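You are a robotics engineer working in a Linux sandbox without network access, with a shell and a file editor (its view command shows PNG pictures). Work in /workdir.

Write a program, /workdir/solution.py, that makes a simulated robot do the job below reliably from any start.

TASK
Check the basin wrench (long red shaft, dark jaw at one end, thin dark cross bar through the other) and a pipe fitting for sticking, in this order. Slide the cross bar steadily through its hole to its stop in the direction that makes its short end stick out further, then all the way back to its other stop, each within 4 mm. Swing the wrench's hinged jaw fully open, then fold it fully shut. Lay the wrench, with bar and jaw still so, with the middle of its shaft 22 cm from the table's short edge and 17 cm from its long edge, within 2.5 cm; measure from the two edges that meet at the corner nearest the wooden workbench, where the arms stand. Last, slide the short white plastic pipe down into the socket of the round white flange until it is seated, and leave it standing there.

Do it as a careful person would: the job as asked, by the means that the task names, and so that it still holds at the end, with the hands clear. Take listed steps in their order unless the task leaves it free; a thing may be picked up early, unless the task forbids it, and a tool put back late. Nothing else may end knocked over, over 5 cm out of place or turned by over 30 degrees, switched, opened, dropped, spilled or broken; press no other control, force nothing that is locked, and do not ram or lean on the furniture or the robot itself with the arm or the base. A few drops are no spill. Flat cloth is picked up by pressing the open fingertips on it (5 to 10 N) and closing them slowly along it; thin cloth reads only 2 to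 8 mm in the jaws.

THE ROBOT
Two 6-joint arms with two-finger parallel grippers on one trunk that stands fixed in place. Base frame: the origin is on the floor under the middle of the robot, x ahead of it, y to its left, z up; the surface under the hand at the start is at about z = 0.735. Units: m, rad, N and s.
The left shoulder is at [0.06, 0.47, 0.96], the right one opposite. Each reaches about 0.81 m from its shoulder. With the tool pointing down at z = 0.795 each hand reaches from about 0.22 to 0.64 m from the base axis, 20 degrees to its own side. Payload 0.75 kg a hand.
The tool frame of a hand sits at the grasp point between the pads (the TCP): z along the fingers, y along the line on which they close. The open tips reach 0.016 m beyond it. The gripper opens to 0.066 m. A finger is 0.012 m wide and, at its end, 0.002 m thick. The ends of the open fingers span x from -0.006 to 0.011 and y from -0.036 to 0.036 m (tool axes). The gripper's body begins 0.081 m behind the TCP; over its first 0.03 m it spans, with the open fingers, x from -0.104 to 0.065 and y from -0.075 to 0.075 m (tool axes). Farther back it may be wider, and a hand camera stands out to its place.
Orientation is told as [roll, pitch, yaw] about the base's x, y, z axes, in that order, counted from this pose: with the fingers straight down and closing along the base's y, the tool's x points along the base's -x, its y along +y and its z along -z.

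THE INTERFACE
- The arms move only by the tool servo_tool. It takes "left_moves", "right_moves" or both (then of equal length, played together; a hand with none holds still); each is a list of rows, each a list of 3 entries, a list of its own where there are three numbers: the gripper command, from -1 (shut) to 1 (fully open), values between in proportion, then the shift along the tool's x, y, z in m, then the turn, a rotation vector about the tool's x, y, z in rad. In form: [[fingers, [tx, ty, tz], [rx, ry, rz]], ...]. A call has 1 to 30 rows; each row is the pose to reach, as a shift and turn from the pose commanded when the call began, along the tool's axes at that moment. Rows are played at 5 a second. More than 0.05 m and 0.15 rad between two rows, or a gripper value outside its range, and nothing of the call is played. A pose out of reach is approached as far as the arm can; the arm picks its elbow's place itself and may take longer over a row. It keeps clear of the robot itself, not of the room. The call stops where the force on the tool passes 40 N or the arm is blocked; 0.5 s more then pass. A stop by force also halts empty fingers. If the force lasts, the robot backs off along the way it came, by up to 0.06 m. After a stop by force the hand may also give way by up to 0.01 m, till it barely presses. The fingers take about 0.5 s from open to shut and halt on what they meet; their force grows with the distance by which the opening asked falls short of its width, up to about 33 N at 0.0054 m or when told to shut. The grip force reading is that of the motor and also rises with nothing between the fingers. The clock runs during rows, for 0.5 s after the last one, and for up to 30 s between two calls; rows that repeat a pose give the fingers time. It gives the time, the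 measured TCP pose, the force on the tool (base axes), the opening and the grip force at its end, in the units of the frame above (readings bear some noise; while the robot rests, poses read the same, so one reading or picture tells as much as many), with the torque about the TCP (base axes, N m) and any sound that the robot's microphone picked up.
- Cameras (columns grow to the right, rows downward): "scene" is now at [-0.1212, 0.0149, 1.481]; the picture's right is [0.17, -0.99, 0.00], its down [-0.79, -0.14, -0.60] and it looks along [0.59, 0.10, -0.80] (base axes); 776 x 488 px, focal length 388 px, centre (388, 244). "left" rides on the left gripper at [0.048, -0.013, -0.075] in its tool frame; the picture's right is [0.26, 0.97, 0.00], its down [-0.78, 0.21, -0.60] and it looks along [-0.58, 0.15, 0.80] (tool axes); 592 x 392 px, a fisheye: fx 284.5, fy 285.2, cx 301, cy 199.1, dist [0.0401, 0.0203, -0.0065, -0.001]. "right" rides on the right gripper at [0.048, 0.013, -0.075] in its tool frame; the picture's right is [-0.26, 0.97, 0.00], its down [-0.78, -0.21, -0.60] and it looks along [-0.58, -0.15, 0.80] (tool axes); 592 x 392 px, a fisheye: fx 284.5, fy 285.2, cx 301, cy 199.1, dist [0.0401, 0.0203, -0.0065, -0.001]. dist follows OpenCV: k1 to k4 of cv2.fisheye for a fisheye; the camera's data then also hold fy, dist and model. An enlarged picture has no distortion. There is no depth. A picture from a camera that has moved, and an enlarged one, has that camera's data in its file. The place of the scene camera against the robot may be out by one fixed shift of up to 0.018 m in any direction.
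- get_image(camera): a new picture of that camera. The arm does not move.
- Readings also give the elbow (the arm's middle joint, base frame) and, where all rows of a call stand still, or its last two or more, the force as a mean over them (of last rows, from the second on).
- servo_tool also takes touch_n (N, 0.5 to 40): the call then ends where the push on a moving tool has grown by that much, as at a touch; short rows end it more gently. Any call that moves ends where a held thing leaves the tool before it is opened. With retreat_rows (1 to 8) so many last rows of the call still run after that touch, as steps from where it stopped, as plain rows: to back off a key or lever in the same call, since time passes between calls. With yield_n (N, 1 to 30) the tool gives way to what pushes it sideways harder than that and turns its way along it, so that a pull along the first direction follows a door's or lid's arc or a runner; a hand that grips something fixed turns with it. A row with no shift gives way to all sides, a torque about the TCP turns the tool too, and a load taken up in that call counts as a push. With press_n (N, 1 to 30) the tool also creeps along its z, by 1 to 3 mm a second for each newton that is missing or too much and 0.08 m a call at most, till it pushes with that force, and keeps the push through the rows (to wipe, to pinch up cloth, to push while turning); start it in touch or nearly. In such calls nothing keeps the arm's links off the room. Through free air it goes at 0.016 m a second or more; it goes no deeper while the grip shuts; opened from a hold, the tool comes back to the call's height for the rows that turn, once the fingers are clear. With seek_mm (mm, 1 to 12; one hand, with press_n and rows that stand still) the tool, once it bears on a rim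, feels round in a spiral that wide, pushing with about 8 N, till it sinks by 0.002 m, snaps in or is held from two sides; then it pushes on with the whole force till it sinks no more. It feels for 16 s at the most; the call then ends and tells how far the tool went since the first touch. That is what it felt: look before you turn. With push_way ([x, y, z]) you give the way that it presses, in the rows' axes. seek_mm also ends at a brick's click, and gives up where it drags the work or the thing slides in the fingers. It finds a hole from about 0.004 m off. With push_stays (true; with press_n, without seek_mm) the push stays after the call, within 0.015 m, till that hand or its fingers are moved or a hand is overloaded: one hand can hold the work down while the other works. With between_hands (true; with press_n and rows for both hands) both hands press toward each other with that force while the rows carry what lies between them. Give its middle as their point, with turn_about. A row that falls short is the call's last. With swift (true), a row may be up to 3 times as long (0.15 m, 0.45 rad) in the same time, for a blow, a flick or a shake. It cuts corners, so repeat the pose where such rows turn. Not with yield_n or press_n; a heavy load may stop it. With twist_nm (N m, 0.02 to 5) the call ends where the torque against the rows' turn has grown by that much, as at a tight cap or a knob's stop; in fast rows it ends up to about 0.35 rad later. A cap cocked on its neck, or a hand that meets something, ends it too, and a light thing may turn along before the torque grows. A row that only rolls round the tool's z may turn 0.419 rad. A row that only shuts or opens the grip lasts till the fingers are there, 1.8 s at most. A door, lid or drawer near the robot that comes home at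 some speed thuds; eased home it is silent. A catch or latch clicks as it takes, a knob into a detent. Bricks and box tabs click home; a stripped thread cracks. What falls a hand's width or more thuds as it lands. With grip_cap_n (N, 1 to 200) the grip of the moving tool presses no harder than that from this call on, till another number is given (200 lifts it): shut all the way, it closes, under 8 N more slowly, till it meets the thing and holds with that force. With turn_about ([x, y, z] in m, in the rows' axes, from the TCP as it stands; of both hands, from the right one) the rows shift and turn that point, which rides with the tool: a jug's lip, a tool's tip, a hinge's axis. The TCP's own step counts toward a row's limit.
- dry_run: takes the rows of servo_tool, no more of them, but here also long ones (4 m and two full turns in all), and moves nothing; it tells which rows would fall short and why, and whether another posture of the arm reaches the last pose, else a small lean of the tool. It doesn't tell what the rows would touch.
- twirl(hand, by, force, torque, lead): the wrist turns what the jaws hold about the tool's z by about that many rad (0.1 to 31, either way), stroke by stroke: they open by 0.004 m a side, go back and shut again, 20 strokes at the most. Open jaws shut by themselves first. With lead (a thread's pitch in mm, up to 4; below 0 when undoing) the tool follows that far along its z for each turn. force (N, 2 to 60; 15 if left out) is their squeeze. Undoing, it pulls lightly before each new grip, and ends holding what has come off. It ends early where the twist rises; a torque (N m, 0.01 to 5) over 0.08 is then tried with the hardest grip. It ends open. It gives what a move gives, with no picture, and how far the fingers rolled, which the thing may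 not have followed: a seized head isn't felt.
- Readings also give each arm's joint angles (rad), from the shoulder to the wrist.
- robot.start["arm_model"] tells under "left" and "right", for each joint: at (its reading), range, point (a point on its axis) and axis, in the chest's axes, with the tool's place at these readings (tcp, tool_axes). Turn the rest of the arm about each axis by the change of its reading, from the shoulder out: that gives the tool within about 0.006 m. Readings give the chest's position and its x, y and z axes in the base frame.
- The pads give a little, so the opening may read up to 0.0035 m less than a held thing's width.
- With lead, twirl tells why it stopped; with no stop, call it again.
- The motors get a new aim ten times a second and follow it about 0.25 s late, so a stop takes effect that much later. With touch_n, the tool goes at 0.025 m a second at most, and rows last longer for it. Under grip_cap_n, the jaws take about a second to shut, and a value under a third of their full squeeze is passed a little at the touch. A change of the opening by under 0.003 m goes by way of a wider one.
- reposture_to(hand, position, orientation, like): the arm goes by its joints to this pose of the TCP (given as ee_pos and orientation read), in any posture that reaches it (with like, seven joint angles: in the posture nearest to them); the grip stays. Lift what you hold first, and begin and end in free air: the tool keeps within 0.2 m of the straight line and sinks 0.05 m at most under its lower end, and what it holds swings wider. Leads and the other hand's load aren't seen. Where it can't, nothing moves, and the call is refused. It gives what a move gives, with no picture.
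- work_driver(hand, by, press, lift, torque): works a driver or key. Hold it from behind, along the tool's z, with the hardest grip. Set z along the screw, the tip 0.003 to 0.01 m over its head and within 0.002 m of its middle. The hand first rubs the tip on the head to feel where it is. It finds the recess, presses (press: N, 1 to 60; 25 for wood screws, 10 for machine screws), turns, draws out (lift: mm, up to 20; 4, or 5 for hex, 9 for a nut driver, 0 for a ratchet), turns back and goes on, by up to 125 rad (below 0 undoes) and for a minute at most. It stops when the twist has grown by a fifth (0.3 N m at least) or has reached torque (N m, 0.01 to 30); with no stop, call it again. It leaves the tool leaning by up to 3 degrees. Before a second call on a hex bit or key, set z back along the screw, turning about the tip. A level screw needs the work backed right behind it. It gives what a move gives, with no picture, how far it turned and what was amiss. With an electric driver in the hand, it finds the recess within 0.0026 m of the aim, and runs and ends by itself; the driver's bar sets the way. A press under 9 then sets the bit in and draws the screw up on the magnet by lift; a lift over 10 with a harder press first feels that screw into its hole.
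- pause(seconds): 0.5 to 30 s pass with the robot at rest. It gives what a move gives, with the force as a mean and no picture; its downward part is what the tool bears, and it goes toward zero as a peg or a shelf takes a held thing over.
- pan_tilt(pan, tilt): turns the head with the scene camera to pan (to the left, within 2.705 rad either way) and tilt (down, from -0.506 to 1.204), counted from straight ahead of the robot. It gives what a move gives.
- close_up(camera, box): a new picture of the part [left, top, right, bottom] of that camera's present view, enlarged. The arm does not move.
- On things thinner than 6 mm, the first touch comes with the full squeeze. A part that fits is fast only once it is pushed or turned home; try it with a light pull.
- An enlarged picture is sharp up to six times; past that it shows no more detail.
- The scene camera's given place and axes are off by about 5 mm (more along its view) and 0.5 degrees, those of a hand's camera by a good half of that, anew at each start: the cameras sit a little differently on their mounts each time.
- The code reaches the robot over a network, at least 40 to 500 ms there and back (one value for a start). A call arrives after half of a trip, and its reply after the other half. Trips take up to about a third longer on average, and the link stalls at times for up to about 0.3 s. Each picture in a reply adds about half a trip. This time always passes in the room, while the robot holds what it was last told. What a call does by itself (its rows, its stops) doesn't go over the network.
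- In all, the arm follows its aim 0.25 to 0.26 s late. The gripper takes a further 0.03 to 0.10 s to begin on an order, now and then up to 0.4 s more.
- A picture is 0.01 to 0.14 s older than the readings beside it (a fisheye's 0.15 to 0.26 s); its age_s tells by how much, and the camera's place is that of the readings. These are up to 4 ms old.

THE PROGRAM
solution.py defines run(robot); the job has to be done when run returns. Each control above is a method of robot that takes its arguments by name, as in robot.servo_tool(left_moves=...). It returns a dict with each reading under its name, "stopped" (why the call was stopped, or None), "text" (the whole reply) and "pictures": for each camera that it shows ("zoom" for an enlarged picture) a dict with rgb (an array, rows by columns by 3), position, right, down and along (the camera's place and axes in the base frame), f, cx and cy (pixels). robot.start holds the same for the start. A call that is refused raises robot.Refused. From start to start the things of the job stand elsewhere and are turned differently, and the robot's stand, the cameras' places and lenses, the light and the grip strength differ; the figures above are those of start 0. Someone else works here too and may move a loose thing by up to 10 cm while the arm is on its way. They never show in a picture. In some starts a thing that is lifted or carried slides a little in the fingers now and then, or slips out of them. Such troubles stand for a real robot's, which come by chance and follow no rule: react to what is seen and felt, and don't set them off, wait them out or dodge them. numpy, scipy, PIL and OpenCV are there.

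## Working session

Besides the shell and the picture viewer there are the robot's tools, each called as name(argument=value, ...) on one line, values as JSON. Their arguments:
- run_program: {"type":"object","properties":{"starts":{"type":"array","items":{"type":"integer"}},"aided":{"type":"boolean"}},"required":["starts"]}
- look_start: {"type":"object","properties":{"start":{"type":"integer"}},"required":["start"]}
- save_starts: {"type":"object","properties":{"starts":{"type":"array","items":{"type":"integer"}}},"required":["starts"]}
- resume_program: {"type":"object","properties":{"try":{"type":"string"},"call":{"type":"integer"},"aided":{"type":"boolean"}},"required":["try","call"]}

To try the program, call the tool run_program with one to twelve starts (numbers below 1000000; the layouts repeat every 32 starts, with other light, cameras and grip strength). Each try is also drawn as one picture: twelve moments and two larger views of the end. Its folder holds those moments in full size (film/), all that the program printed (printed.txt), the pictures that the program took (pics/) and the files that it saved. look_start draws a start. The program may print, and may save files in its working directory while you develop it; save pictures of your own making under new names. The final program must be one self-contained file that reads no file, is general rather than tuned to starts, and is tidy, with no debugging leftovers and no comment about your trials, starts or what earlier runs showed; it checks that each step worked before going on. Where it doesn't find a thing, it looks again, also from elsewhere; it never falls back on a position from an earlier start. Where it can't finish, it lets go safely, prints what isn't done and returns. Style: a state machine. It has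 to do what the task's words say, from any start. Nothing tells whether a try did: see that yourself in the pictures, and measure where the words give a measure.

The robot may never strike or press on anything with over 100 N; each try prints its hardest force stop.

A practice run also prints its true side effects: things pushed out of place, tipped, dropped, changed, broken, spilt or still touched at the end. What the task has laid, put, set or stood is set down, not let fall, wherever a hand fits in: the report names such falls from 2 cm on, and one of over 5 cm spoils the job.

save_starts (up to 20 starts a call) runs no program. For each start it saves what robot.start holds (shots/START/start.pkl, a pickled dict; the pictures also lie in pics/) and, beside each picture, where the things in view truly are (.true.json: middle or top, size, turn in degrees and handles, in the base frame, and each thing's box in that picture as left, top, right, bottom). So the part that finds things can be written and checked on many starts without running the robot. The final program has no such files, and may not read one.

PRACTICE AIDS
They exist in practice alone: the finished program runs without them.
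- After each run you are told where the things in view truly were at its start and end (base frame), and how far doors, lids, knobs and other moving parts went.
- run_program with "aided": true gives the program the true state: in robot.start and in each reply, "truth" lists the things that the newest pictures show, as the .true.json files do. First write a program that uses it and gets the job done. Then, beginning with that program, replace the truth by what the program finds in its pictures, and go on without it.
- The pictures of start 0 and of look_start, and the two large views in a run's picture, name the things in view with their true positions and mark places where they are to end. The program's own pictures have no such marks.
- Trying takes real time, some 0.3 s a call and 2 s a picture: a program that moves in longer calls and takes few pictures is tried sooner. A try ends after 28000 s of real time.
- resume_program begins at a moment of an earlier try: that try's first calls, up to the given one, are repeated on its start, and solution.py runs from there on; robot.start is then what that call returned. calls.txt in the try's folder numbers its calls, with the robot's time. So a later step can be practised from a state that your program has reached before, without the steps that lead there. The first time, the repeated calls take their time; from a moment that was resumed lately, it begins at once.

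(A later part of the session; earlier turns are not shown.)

```bash
cd /workdir; cat src/a_geo.py src/b_fit.py src/c_arm.py
```

```text
import collections
import copy
import itertools
import time  # dev

import cv2
import numpy as np
from scipy.optimize import least_squares
from scipy.spatial.transform import Rotation

X, Y, Z = np.eye(3)
DOWN = np.diag([-1.0, 1.0, -1.0])
TABLE = 0.735


class Trouble(Exception):
    """A step did not go as it should."""


# ---------------------------------------------------------------- geometry

def first_of(row):
    return row[0]


def norm(v):
    return np.linalg.norm(v, axis=-1)


def unit(v):
    v = np.asarray(v, float)
    return v / (norm(v)[..., None] + 1e-12)


def turn(rotvec):
    return cv2.Rodrigues(np.array(rotvec, float))[0]


def rotvec(R):
    return Rotation.from_matrix(R).as_rotvec()


def nearest_rotation(M):
    u, _, vt = np.linalg.svd(M)
    return u @ vt


def frame(R=np.eye(3), p=(0, 0, 0)):
    T = np.eye(4)
    T[:3, :3], T[:3, 3] = R, p
    return T


def flat_frame(x, y, z, yaw):
    return frame(turn(Z * yaw), (x, y, z))


def yaw_of(T):
    return np.arctan2(T[1, 0], T[0, 0])


def wrap(angle):
    return (angle + np.pi) % (2 * np.pi) - np.pi


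def apply(T, points):
    return np.asarray(points, float) @ T[:3, :3].T + T[:3, 3]


def inv(T):
    return frame(T[:3, :3].T, -T[:3, :3].T @ T[:3, 3])


def shifted(T, d):
    return frame(T[:3, :3], T[:3, 3] + d)


def nudged(T, x):
    """T shifted by x[:3] and turned about its own origin by x[3:], both in the outer axes."""
    return frame(turn(x[3:6]) @ T[:3, :3], T[:3, 3] + x[:3])


def swung(T, point, rotation):
    """T turned about a point."""
    R = turn(rotation)
    return frame(R, point - R @ point) @ T


def gap(A, B):
    """The shift and turn that nudge A to B."""
    return np.r_[B[:3, 3] - A[:3, 3], rotvec(B[:3, :3] @ A[:3, :3].T)]


def between(A, B, step=0.01, angle=0.05):
    """Poses on the straight way from A to B, without A."""
    g = gap(A, B)
    n = int(max(1, np.ceil(norm(g[:3]) / step), np.ceil(norm(g[3:]) / angle)))
    return [nudged(A, g * i / n) for i in range(1, n + 1)]


def ring(centre, axis, radius, n=32):
    a = unit(axis)
    u = unit(np.cross(a, Z if abs(a[2]) < 0.9 else X))
    t = np.linspace(0, 2 * np.pi, n, endpoint=False)[:, None]
    return np.asarray(centre, float) + radius * (np.cos(t) * u + np.sin(t) * np.cross(a, u))


def rod(a, b, radius, n=32):
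    d = np.subtract(b, a)
    return np.vstack([ring(a, d, radius, n), ring(b, d, radius, n)])


def prism(outline, z0, z1):
    return np.array([(x, y, z) for x, y in outline for z in (z0, z1)], float)


def whiteness(rgb):
    """The colour of the lit table: that of a picture's bright parts."""
    colours = rgb[::4, ::4].reshape(-1, 3)
    return np.median(colours[colours.min(1) >= np.percentile(colours.min(1), 92)], 0)


class View:
    """An enlarged (undistorted) picture with its camera."""

    def __init__(self, data):
        self.rgb = data['rgb']
        self.white = whiteness(self.rgb)
        self.f = float(data['f'])
        self.centre = np.array([data['cx'], data['cy']], float)
        axes = np.array([data['right'], data['down'], data['along']], float).T
        self.told = frame(nearest_rotation(axes), data['position'])
        self.pose = self.told
        self.joints = None
        self.blind = None
        self.features = None

    @property
    def eye(self):
        return self.pose[:3, 3]

    def local(self, points):
        return (np.asarray(points, float) - self.eye) @ self.pose[:3, :3]

    def project(self, points):
        q = self.local(points)
        return q[..., :2] / np.maximum(q[..., 2:], 0.01) * self.f + self.centre

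    def local_ray(self, uv):
        m = (np.asarray(uv, float) - self.centre) / self.f
        return unit(np.concatenate([m, np.ones(m.shape[:-1] + (1,))], -1))

    def hit(self, uv, z):
        d = self.local_ray(uv) @ self.pose[:3, :3].T
        return self.eye + d * ((z - self.eye[2]) / d[..., 2])[..., None]

    def shows(self, points):
        uv, size = self.project(points), np.array(self.rgb.shape[1::-1])
        ok = (self.local(points)[..., 2] > 0.03) & ((uv > 3) & (uv < size - 4)).all(-1)
        if self.blind is not None:
            i = np.clip(np.round(uv), 0, size - 1).astype(int)
            ok &= ~self.blind[i[..., 1], i[..., 0]]
        return ok

    def glare(self, uv):
        """Whether the picture is burnt out at these pixels."""
        c, r = np.round(uv).astype(int).T
        return np.mean([self.rgb[r + i, c + j].min(-1) for i in (-2, 0, 2) for j in (-2, 0, 2)], 0) > 250

    def pixels(self):
        return np.dstack(np.meshgrid(*map(np.arange, self.rgb.shape[1::-1])))

    def from_above(self, middle, n, cell, z):
        """The picture laid on the plane z, n cells each way from the middle (rows run along y), and which cells it shows."""
        s = np.arange(-n, n + 1) * cell
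        x, y = np.meshgrid(middle[0] + s, middle[1] + s)
        points = np.dstack([x, y, np.full(x.shape, z)])
        uv = np.clip(self.project(points), -9999, 9999).astype(np.float32)
        smooth = cv2.GaussianBlur(self.rgb, (0, 0), max(0.3, 0.3 * cell * self.f / norm(points[n, n] - self.eye)))
        return cv2.remap(smooth, uv[..., 0], uv[..., 1], cv2.INTER_LINEAR, borderMode=cv2.BORDER_REPLICATE), self.shows(points)


# ---------------------------------------------------------------- fitting models to pictures

RED, DARK, PALE, BRIGHT = range(4)


def edge_features(rgb, keenness=1.0):
    """Redness, darkness, faint and plain brightness, each in units of a clear edge's slope."""
    L = np.log(cv2.GaussianBlur(rgb.astype(np.float32), (0, 0), 1.0) + 6)
    light = L.mean(2)
    return np.dstack([(L[..., 0] - L[..., 1]) / 0.06, -light / 0.025, keenness * light / 0.006, light / 0.05])


def depth_in(hull, points):
    """How far 2D points lie inside a convex polygon (negative outside)."""
    e = unit(np.roll(hull, -1, 0) - hull)
    d = points[:, None] - hull
    return (e[:, 0] * d[..., 1] - e[:, 1] * d[..., 0]).min(1)


def along_polygon(corners, step):
    sides = np.roll(corners, -1, 0) - corners
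    ends = np.r_[0, np.cumsum(norm(sides))]
    s = np.arange(step / 2, ends[-1], step)
    i = np.searchsorted(ends, s, 'right') - 1
    tangents = unit(sides[i])
    return corners[i] + tangents * (s - ends[i])[:, None], tangents


def outline(view, bodies, poses):
    """Edge points as rows of body, point, tangent (in the body's frame) and kind.

    A body is a list of convex parts: corners, kind, spacing of edge points and, for a mere rim, the way it faces.
    Solid parts hide each other; a rim is hidden by later bodies alone."""
    hulls = []
    for b, (parts, T) in enumerate(zip(bodies, poses)):
        for corners, kind, step, *facing in parts:
            world = apply(T, corners)
            if facing and unit(view.eye - world[0]) @ T[:3, :3] @ facing[0] < 0.15:
                continue
            uv = view.project(world)
            i = cv2.convexHull(uv.astype(np.float32), returnPoints=False).ravel()
            if len(i) > 2:
                hulls.append((b, corners[i], uv[i], kind, step, not facing))
    rows = [np.zeros((0, 8))]
    for n, (b, corners, _, kind, step, solid) in enumerate(hulls):
        points, tangents = along_polygon(corners, step)
        uv = view.project(apply(poses[b], points))
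        ok = np.ones(len(uv), bool)
        for m, other in enumerate(hulls):
            if m != n and other[5] and (solid or other[0] > b):
                ok &= depth_in(other[2], uv) < -0.05
        rows.append(np.c_[np.full(len(uv), b), points, tangents, np.full(len(uv), kind)][ok])
    return np.vstack(rows)


def placed(samples, poses, ahead=0.0):
    world = np.empty((len(samples), 3))
    for b, T in enumerate(poses):
        mine = samples[:, 0] == b
        world[mine] = apply(T, samples[mine, 1:4] + ahead * samples[mine, 4:7])
    return world


def find_edges(view, samples, poses, reach):
    """For each edge point: pixel, normal, pixels per metre, and the offsets and strengths of nearby edges."""
    world = placed(samples, poses)
    uv = view.project(world)
    tangent = view.project(placed(samples, poses, 0.001)) - uv
    normal = unit(np.c_[tangent[:, 1], -tangent[:, 0]])
    scale = view.f / view.local(world)[:, 2]
    span = int(np.clip(reach * np.median(scale), 4, 90))
    steps = np.arange(-span - 5, span + 6)
    kind = samples[:, 7].astype(int)
    if view.features is None:
        view.features = edge_features(view.rgb)
    profile = 0
    for k in np.linspace(-1, 1, 7):
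        mid = uv + tangent * k * np.where(kind == RED, 4.0, 0.8)[:, None]
        q = (mid[:, None] + steps[:, None] * normal[:, None]).astype(np.float32)
        strip = cv2.remap(view.features, q[..., 0], q[..., 1], cv2.INTER_LINEAR, borderMode=cv2.BORDER_REPLICATE)
        profile = profile + strip[np.arange(len(uv)), :, kind] / 7
    slope = (profile[:, :-2] - profile[:, 2:]) / 2
    sharp = slope - cv2.filter2D(slope, -1, np.array([[0.5, 0, 0, 0, 0, 0, 0, 0, 0.5]]), borderType=cv2.BORDER_REPLICATE)
    slope = np.where((kind == PALE)[:, None], np.clip(sharp * np.sign(slope), 0, 2 * np.abs(slope)), slope)[:, 3:-3]
    a, b, c = slope[:, :-2], slope[:, 1:-1], slope[:, 2:]
    peak = (b > a) & (b >= c) & (b > 0.3)
    strength = np.where(peak, b * b / (1 + b * b), 0)
    offset = steps[5:-5] + np.where(peak, 0.5 * (a - c) / np.minimum(a - 2 * b + c, -1e-6), 0)
    best = np.argsort(-strength, 1)[:, :6]
    return uv, normal, scale, np.take_along_axis(offset, best, 1), np.take_along_axis(strength, best, 1)


class Fit:
    """Moves a model till its outline lies on the pictures' edges.

    poses_of(x) gives the bodies' poses; spread tells how far each part of x may be from the guess."""

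    def __init__(self, views, bodies, poses_of, guess, spread, reaches=(0.008, 0.004, 0.002)):
        guess, spread = np.array(guess, float), np.array(spread, float)
        free = np.flatnonzero(spread > 0)
        prior = np.diag(spread[free] ** -2.0)
        self.x, self.doubt = guess.copy(), spread.copy()
        self.samples, self.hit, self.glare = np.zeros((0, 8)), np.zeros(0), np.zeros(0)
        for reach in reaches:
            poses = poses_of(self.x)
            moved = [poses_of(self.x + 1e-5 * (np.arange(len(guess)) == j)) for j in free]
            rows = []
            marks = []  # dev
            for v, view in enumerate(views):
                samples = outline(view, bodies, poses)
                samples = samples[view.shows(placed(samples, poses))]
                if len(samples):
                    uv, normal, scale, offset, strength = find_edges(view, samples, poses, reach)
                    J = np.stack([((view.project(placed(samples, m)) - uv) * normal).sum(1) / 1e-5 for m in moved], 1)
                    rows.append((J, offset, strength, scale, samples, view.glare(uv)))
                    marks.append(np.c_[np.full(len(uv), v), uv, normal])  # dev
            if not rows:
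                return
            J, offset, strength, scale, self.samples, self.glare = (np.concatenate(c) for c in zip(*rows))
            self.marks = np.concatenate(marks)  # dev
            dx = np.zeros(len(free))
            for s in np.geomspace(reach / 2, max(reach / 10, 0.0002), 14):
                sigma = np.maximum(s * scale, 0.8)
                w = strength * np.exp(-0.5 * ((offset - (J @ dx)[:, None]) / sigma[:, None]) ** 2)
                w *= (0.3 / sigma ** 2 / (w.sum(1) + 0.15))[:, None]
                A = prior + J.T @ (J * w.sum(1)[:, None])
                dx = np.linalg.solve(A, J.T @ (w * offset).sum(1) + prior @ (guess - self.x)[free])
            self.x[free] += dx
            self.doubt[free] = np.sqrt(np.diag(np.linalg.inv(A)))
            near = np.abs(offset - (J @ dx)[:, None]) < np.maximum(0.0007 * scale, 1.5)[:, None]
            self.hit = (strength * near).max(1)

    def support(self, body=None, least=12):
        """The share of a body's outline that lies on edges; 0 if too little of it is in view. What is lost in glare counts for little."""
        mine = np.ones(len(self.hit), bool) if body is None else self.samples[:, 0] == body
        count = (1 - 0.75 * self.glare * (1 - self.hit))[mine].sum()
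        return self.hit[mine].sum() / max(count, least) if mine.sum() >= least / 2 else 0.0


# ---------------------------------------------------------------- the arms

JOINTS = [0, 1, 3, 4, 5, 6]
OPEN = 0.066
TIP = 0.016
FINGERTIPS = np.array([[0.004, -OPEN / 2, TIP], [0.004, OPEN / 2, TIP]])
WEDGE = np.array([(0.0086, 0, TIP), (-0.0012, 0, TIP), (0.0086, 0.0014, TIP), (0.0133, 0.002, -0.008),
                  (0.0133, 0.0124, -0.008), (-0.0093, 0.002, -0.008), (-0.0093, 0.0124, -0.008)])
KNUCKLE = np.array([(x, y, -0.04) for x in (-0.019, 0.019) for y in (0.004, 0.03)])
FINGERS = [[((WEDGE + Y * OPEN / 2) * [1, side, 1], DARK, 0.0005) for side in (-1, 1)]]
HAND_BODY = np.array([(x, y, z) for x in (-0.104, -0.02, 0.065) for y in (-0.075, 0, 0.075) for z in (-0.081, -0.125)]
                     + [(x, y, -0.23) for x in (-0.05, 0.05) for y in (-0.05, 0.05)])
STAND_FRONT, STAND_TOP = 0.17, 0.835
TALL_CLUTTER = 0.07
SHOULDER_STRENGTH = 17.2
TRUST = np.array([0.6, 0.6, 0.6, 0.3, 0.3, 0.3])


class Chain:
    """The kinematics of one arm."""

    def __init__(self, model, chest):
        self.at = np.array(model['at'])[JOINTS]
        self.range = np.array(model['range'])[JOINTS]
        self.points = apply(chest, np.array(model['point'])[JOINTS])
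        self.axes = unit(np.array(model['axis'])[JOINTS]) @ chest[:3, :3].T
        self.tool = chest @ frame(nearest_rotation(np.array(model['tool_axes']).T), model['tcp'])
        T, J, points = self.forward(np.zeros(6))
        self.home = T, points, J[3:].T

    def forward(self, q):
        """The tool's pose, the Jacobian and the joints' places."""
        T = np.eye(4)
        points, axes = np.empty((2, 6, 3))
        for j, (a, p, d) in enumerate(zip(self.axes, self.points, q - self.at)):
            points[j], axes[j] = T[:3, :3] @ p + T[:3, 3], T[:3, :3] @ a
            R = turn(a * d)
            T = T @ frame(R, p - R @ p)
        T = T @ self.tool
        return T, np.vstack([np.cross(axes, T[:3, 3] - points).T, axes.T]), points

    def pose(self, q):
        return self.forward(q)[0]

    def posture(self, T):
        """The joint angles that reach T with the elbow up and the wrist bent forward, or None."""
        home, points, axes = self.home
        shoulder, out = points[1], np.cross(axes[1], Z)
        upper, fore = points[2] - shoulder, points[4] - points[2]
        wrist = apply(T @ inv(home), points[4]) - shoulder
        a, b, c = norm(upper), norm(fore), norm(wrist)
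        if not abs(a - b) < c < a + b:
            return None
        lean = np.arctan2(norm(wrist[:2]), wrist[2])
        q1 = np.arctan2(np.cross(out, wrist) @ axes[0], out @ wrist)
        q2 = lean - np.arccos((a * a + c * c - b * b) / (2 * a * c)) - np.arctan2(upper @ out, upper[2])
        q3 = lean + np.arccos((b * b + c * c - a * a) / (2 * b * c)) - np.arctan2(fore @ out, fore[2]) - q2
        basis = np.array([axes[3], axes[4], np.cross(axes[3], axes[4])])
        M = basis @ (turn(axes[0] * q1) @ turn(axes[1] * (q2 + q3))).T @ T[:3, :3] @ home[:3, :3].T @ basis.T
        q4, q5 = np.arctan2(M[1, 0], -M[2, 0]), np.arctan2(np.hypot(M[1, 0], M[2, 0]), M[0, 0])
        q6 = np.arctan2(M[0, 1], M[0, 2]) * np.sign(axes[3] @ axes[5])
        return np.array([q1, q2, q3, q4, q5, q6])

    def margin(self, q):
        return np.minimum(q - self.range[:, 0], self.range[:, 1] - q).min()


class Arm:
    """One arm. Poses are true ones: the joints' zero errors are taken out, and their friction is aimed past."""

    def __init__(self, robot, side):
        self.robot, self.side = robot, side
        start = robot.start
        chest = frame(nearest_rotation(np.array(start['chest axes']).T), start['chest position'])
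        self.chain = Chain(start['arm_model'][side], chest)
        self.shoulder = self.chain.points[1]
        self.base, self.zero = np.eye(4), np.zeros(6)
        self.fingers, self.weight, self.strength = 1.0, 0.0, SHOULDER_STRENGTH
        self.read(start)
        self.mount = self.told_mount = inv(self.chain.pose(self.q)) @ View(start['pictures'][side]).told
        self.blind = None
        self.aim = self.q + self.lags(self.q).mean(0)

    def read(self, reply):
        side = self.side
        R = Rotation.from_euler('xyz', reply[side + '_orientation']).as_matrix() @ DOWN
        self.q = self.joints_at(frame(R, reply[side + '_ee_pos']), np.array(reply[side + '_joint angles'])[JOINTS])
        self.width = reply[side + '_grip_width']
        self.stopped = reply.get('stopped')

    def joints_at(self, T, near):
        A, J, _ = self.chain.forward(near)
        weight = np.array([5.0, 5, 5, 1, 1, 1])
        J = J * weight[:, None]
        return near + np.linalg.solve(J.T @ J + 0.003 * np.eye(6), J.T @ (gap(A, T) * weight))

    @property
    def pose(self):
        return self.base @ self.chain.pose(self.q + self.zero)

    def azimuth(self, point):
        return np.arctan2(point[1] - self.shoulder[1], point[0] - self.shoulder[0])

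    def lags(self, q):
        """How far the aim must lie from each joint to move it down, and to move it up its range."""
        T, J, points = self.chain.forward(q)
        reach = 0.5 * (norm((points[4] - points[1])[:2]) + norm((T[:3, 3] - points[1])[:2]))
        return np.array([[-0.003, -0.010 - 0.06 * reach, -0.0115, -0.0015, -0.003, -0.0015],
                         [0.003, 0.002, 0.001, 0.0015, 0.003, 0.0015]]) + np.outer([0.008, 0.003], J[2] * self.weight)

    def play(self, aims, fingers=None):
        """Sends joint aims as rows."""
        fingers = self.fingers if fingers is None else float(fingers)
        for k in range(0, len(aims), 30):
            back = inv(self.chain.pose(self.aim))
            steps = [back @ self.chain.pose(a) for a in aims[k:k + 30]]
            rows = [[fingers, D[:3, 3].tolist(), rotvec(D[:3, :3]).tolist()] for D in steps]
            self.read(self.robot.servo_tool(**{self.side + '_moves': rows}))
            self.fingers, self.aim = fingers, aims[k + len(rows) - 1]
            if self.stopped:
                self.aim = self.q.copy()
                raise Trouble('the %s arm was stopped: %s' % (self.side, self.stopped))

    def run_joints(self, path, free=True):
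        """Runs through true joint angles. In free air, where the arm ends tells where its aim lies."""
        aim, aims = self.aim, []
        held, way = self.q.copy(), np.zeros(6)
        for q in np.array(path) - self.zero:
            low, high = self.lags(q)
            moves = np.abs(q - held) > 0.001
            way = np.where(moves, np.sign(q - held), way)
            held = np.where(moves, q, held)
            target = np.where(moves, q + np.where(way > 0, high, low), aim)
            g = gap(self.chain.pose(aim), self.chain.pose(target))
            n = int(max(1, np.ceil(norm(g[:3]) / 0.045), np.ceil(norm(g[3:]) / 0.135)))
            aims += list(np.linspace(aim, target, n + 1)[1:])
            aim = target
        before = self.q, self.aim  # dev
        self.play(aims + [aim])
        keep('move', [], side=self.side, q0=before[0], aim0=before[1], aims=np.array(aims), path=np.array(path) - self.zero, q=self.q, way=way, free=free, width=self.width)  # dev
        if free:
            low, high = self.lags(self.q)
            self.aim = self.aim + (way != 0) * TRUST * (self.q + np.where(way > 0, high, low) - self.aim)

    def relax(self):
        """Stops pushing on or holding up whatever the hand is at."""
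        self.weight = 0.0
        self.play(list(np.linspace(self.aim, self.q + self.lags(self.q).mean(0), 3)[1:]))

    def room(self, T):
        """How far the hand's body keeps from the robot's stand and the arm's own foot."""
        points = apply(T, HAND_BODY)
        stand = np.maximum(points[:, 0] - STAND_FRONT, points[:, 2] - STAND_TOP)
        return min(stand.min(), norm((points - self.shoulder)[:, :2]).min() - 0.14)

    def strain(self, q):
        """Grows as a posture nears a joint's end, a straight elbow or wrist, or the stand; infinite where it is no good."""
        slack = np.array([(self.chain.margin(q - self.zero) - 0.03) / 0.25, (q[2] - 0.8) / 0.55,
                          (q[4] - 0.2) / 0.35, (self.room(self.chain.pose(q)) - 0.003) / 0.02])
        return np.inf if slack.min() < 0 else (np.maximum(0, 1 - slack) ** 2).sum()

    def joint_path(self, poses, start=None):
        """True joint angles for poses in a row, or None if the arm cannot run through them. A joint may fall a little short at its end."""
        path, back, last = [], inv(self.base), start
        for T in poses:
            q = self.chain.posture(back @ T)
            if q is None:
                return None
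            near = self.zero if last is None else last
            q = near + wrap(q - near)
            if self.chain.margin(q - self.zero) < -0.06 or (last is not None and np.abs(q - last).max() > 2.0):
                return None
            last = np.clip(q - self.zero, *(self.chain.range + [0.01, -0.01]).T) + self.zero
            path.append(last)
        return path

    def cost(self, poses):
        """How awkward it is to run through these poses; infinite if it cannot be done."""
        path = self.joint_path(poses)
        return np.inf if path is None else max(map(self.strain, path))

    def moment(self, q, weight):
        """The torque that the arm and its load put on the shoulder."""
        T, _, points = self.chain.forward(q)
        return norm((np.array([points[2], points[4], T[:3, 3]]) - points[1])[:, :2]) @ [12, 18, 4.5 + weight]

    def can_carry(self, poses, weight):
        """Whether the shoulder is strong enough to rise wherever these poses ask it to."""
        path = self.joint_path(poses)
        return path is not None and all(b[1] >= a[1] or self.moment(a, weight) < self.strength for a, b in zip(path, path[1:]))

    def travel(self, T, height, load=np.zeros((0, 3))):
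        """Goes to T by turning the joints evenly. On the way the shoulder lifts the fingers and their load
        (points in the tool's frame) to a height above the table, and the hand's body over the tall things too."""
        def clearance(q):
            pose = self.chain.pose(q)
            lowest = [apply(pose, points)[:, 2].min() - TABLE for points in (np.vstack([FINGERTIPS, load]), HAND_BODY)]
            return np.r_[lowest, self.room(pose)]

        goal = self.joint_path([T])
        if goal is None:
            raise Trouble('a pose is out of the %s arm\'s reach' % self.side)
        start, end = self.q + self.zero, goal[0]
        distance = max(norm(gap(self.pose, T)[:3]) / 0.033, norm(end - start) / 0.13)
        n = int(distance * (1.5 if len(load) else 1)) + 3
        ease = (1 - np.cos(np.linspace(0, np.pi, n + 1)[1:])) / 4 + np.linspace(0, 0.5, n + 1)[1:]
        path = start + np.outer(ease, end - start)
        first, last = clearance(start), clearance(end)
        for i, q in enumerate(path[:-1], 1):
            least = np.min([[height, max(height, TALL_CLUTTER + 0.005), 0.035], first + 0.025 * i, last + 0.025 * (n - i)], 0)
            while (clearance(q) < least).any() and q[1] > -0.8:
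                q[1] -= 0.005
        self.run_joints(path)

    def follow(self, poses, free=True):
        path = self.joint_path(poses, self.q + self.zero)
        if path is None:
            raise Trouble('a pose is out of the %s arm\'s reach' % self.side)
        self.run_joints(path, free)

    def go(self, T, step=0.015, free=True):
        self.follow(between(self.pose, T, step, step * 4 + 0.02), free)

    def grip(self, opening):
        """Sets the fingers; 0 shuts them hard."""
        self.play([self.aim] * 4, np.clip(2 * opening / OPEN - 1, -1, 1))

    def look(self, box=(60, 0, 540, 330)):
        view = View(self.robot.close_up(camera=self.side, box=list(box))['pictures']['zoom'])
        view.joints = self.joints_at(view.told @ inv(self.told_mount), self.q)
        self.place(view)
        view.blind = self.blind if self.fingers > 0.9 else self.finger_mask(view)
        return view

    def place(self, view):
        view.pose = self.base @ self.chain.pose(view.joints + self.zero) @ self.mount

    def finger_mask(self, view):
        mask = np.zeros(view.rgb.shape[:2], np.uint8)
        for side in (-1, 1):
            corners = apply(view.pose @ inv(self.mount), (np.vstack([WEDGE, KNUCKLE]) + Y * self.width / 2) * [1, side, 1])
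            cv2.fillConvexPoly(mask, cv2.convexHull(view.project(corners).astype(np.int32)), 1)
        dark = view.rgb.mean(2) < 0.35 * view.white.mean()
        return cv2.dilate(cv2.dilate(mask, np.ones((13, 13))) * dark, np.ones((7, 7))) > 0

    def viewpoint(self, target, distance, yaw=0.0, pitch=0.0, roll=0.0):
        """A good pose to look at a target from, near the one asked for, or None. The yaw counts from straight out."""
        options = []
        for lean, short in itertools.product((0, -0.15, 0.15, -0.3, -0.45), (0, 0.05, 0.1)):
            out = turn(Z * self.azimuth(target))
            R = out @ turn(Y * lean) @ turn(Z * yaw) @ turn(Y * pitch) @ turn(X * roll) @ DOWN
            sight = self.mount[:3, 3] + self.mount[:3, :3] @ unit([0, -0.35, 1]) * distance
            T = frame(R, target - out @ X * short - R @ sight)
            if apply(T, np.vstack([FINGERTIPS, HAND_BODY]))[:, 2].min() > TABLE + 0.085:
                options.append((self.cost([T]) + 0.5 * abs(lean) + 3 * short, T))
        cost, T = min(options, key=first_of, default=(np.inf, None))
        return T if np.isfinite(cost) else None

    def calibrate(self, views):
        """Finds the joints' zero errors and the camera's seat from points that the views share. Tells whether it could."""
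        grey = np.array([cv2.cvtColor(v.rgb, cv2.COLOR_RGB2GRAY) for v in views])
        dark = cv2.morphologyEx((grey.max(0) < 75).astype(np.uint8), cv2.MORPH_OPEN, np.ones((3, 3)))
        patches = cv2.connectedComponents(cv2.dilate(dark, np.ones((13, 13))))[1]
        self.blind = np.isin(patches, patches[-1]) & (patches > 0)
        sift, equalise = cv2.SIFT_create(1500, contrastThreshold=0.008), cv2.createCLAHE(3, (6, 6))
        found = [sift.detectAndCompute(equalise.apply(g), (~self.blind).astype(np.uint8)) for g in grey]
        pairs = []
        for i, j in itertools.combinations(range(len(views)), 2):
            a, b = shared_points(found[i], found[j], views[i])
            pairs += [(i, j, *u, *v) for u, v in zip(views[i].local_ray(a), views[j].local_ray(b))]
        if len(pairs) < 200:
            return False
        pairs = np.array(pairs)
        first, second = pairs[:, :2].T.astype(int)
        tips = self.seen_fingertips(views)
        spread = np.array([0.001, 0.003, 0.01, 0.1, 0.1, 0.2, 0.004, 0.004, 0.004, 0.005, 0.005, 0.005])

        def misses(x):
            mount = nudged(self.told_mount, x[6:])
            T = np.array([self.chain.pose(v.joints + x[:6]) @ mount for v in views])
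            a = np.einsum('nij,nj->ni', T[first, :3, :3], pairs[:, 2:5])
            b = np.einsum('nij,nj->ni', T[second, :3, :3], pairs[:, 5:8])
            stride = T[second, :3, 3] - T[first, :3, 3]
            na, nb = np.cross(stride, a), np.cross(stride, b)
            pixels = (na * b).sum(1) / np.hypot(norm(na), norm(nb)) * views[0].f
            pixels = np.sign(pixels) * softness * np.sqrt(np.log1p((pixels / softness) ** 2))
            seat = [] if tips is None else (apply(mount, tips) - FINGERTIPS).ravel() / 0.0003
            return np.r_[pixels, seat, 2 * x / spread]

        x = np.zeros(12)
        for softness in (20, 4, 1):
            fit = least_squares(misses, x, x_scale=spread)
            x = fit.x
        log('calibrated', self.side, len(views), len(pairs), tips is not None, np.degrees(x[:6]).round(2), (x[6:9] * 1000).round(1), np.degrees(x[9:]).round(2), np.median(np.abs(fit.fun)).round(2))  # dev
        if tips is None or np.median(np.abs(fit.fun)) > 0.5:
            return False
        self.base, self.zero, self.mount = np.eye(4), x[:6], nudged(self.told_mount, x[6:])
        for view in views:
            view.blind = self.blind
            self.place(view)
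        return True

    def seen_fingertips(self, views):
        """The open fingertips in the camera's frame, from each pixel's brightest moment; None if they are unclear."""
        view = copy.copy(views[0])
        view.rgb = np.max([v.rgb for v in views], 0)
        view.pose, view.features = self.told_mount, None
        view.blind = np.min([norm(view.pixels() - uv) for uv in view.project(FINGERTIPS)], 0) > view.f / 6

        def poses(x):
            return [frame(turn(Z * x[3]), x[:3])]

        fit = Fit([view], FINGERS, poses, np.zeros(4), [0.005, 0.005, 0.005, 0.007], (0.012, 0.006, 0.003, 0.001))
        return view.local(apply(poses(fit.x)[0], FINGERTIPS)) if fit.support() > 0.7 else None


def shared_points(first, second, view):
    """The pixels of two pictures that show the same points."""
    none = np.zeros((2, 0, 2))
    if min(len(first[0]), len(second[0])) < 15:
        return none
    good = [a for a, b in cv2.BFMatcher().knnMatch(first[1], second[1], k=2) if a.distance < 0.75 * b.distance]
    if len(good) < 15:
        return none
    a = np.array([first[0][m.queryIdx].pt for m in good])
    b = np.array([second[0][m.trainIdx].pt for m in good])
    K = np.array([[view.f, 0, view.centre[0]], [0, view.f, view.centre[1]], [0, 0, 1]])
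    ok = cv2.findEssentialMat(a, b, K, cv2.RANSAC, 0.999, 0.8)[1]
    if ok is None or ok.sum() < 12:
        return none
    keep = np.flatnonzero(ok)[::max(1, int(ok.sum()) // 80)]
    return a[keep], b[keep]
```

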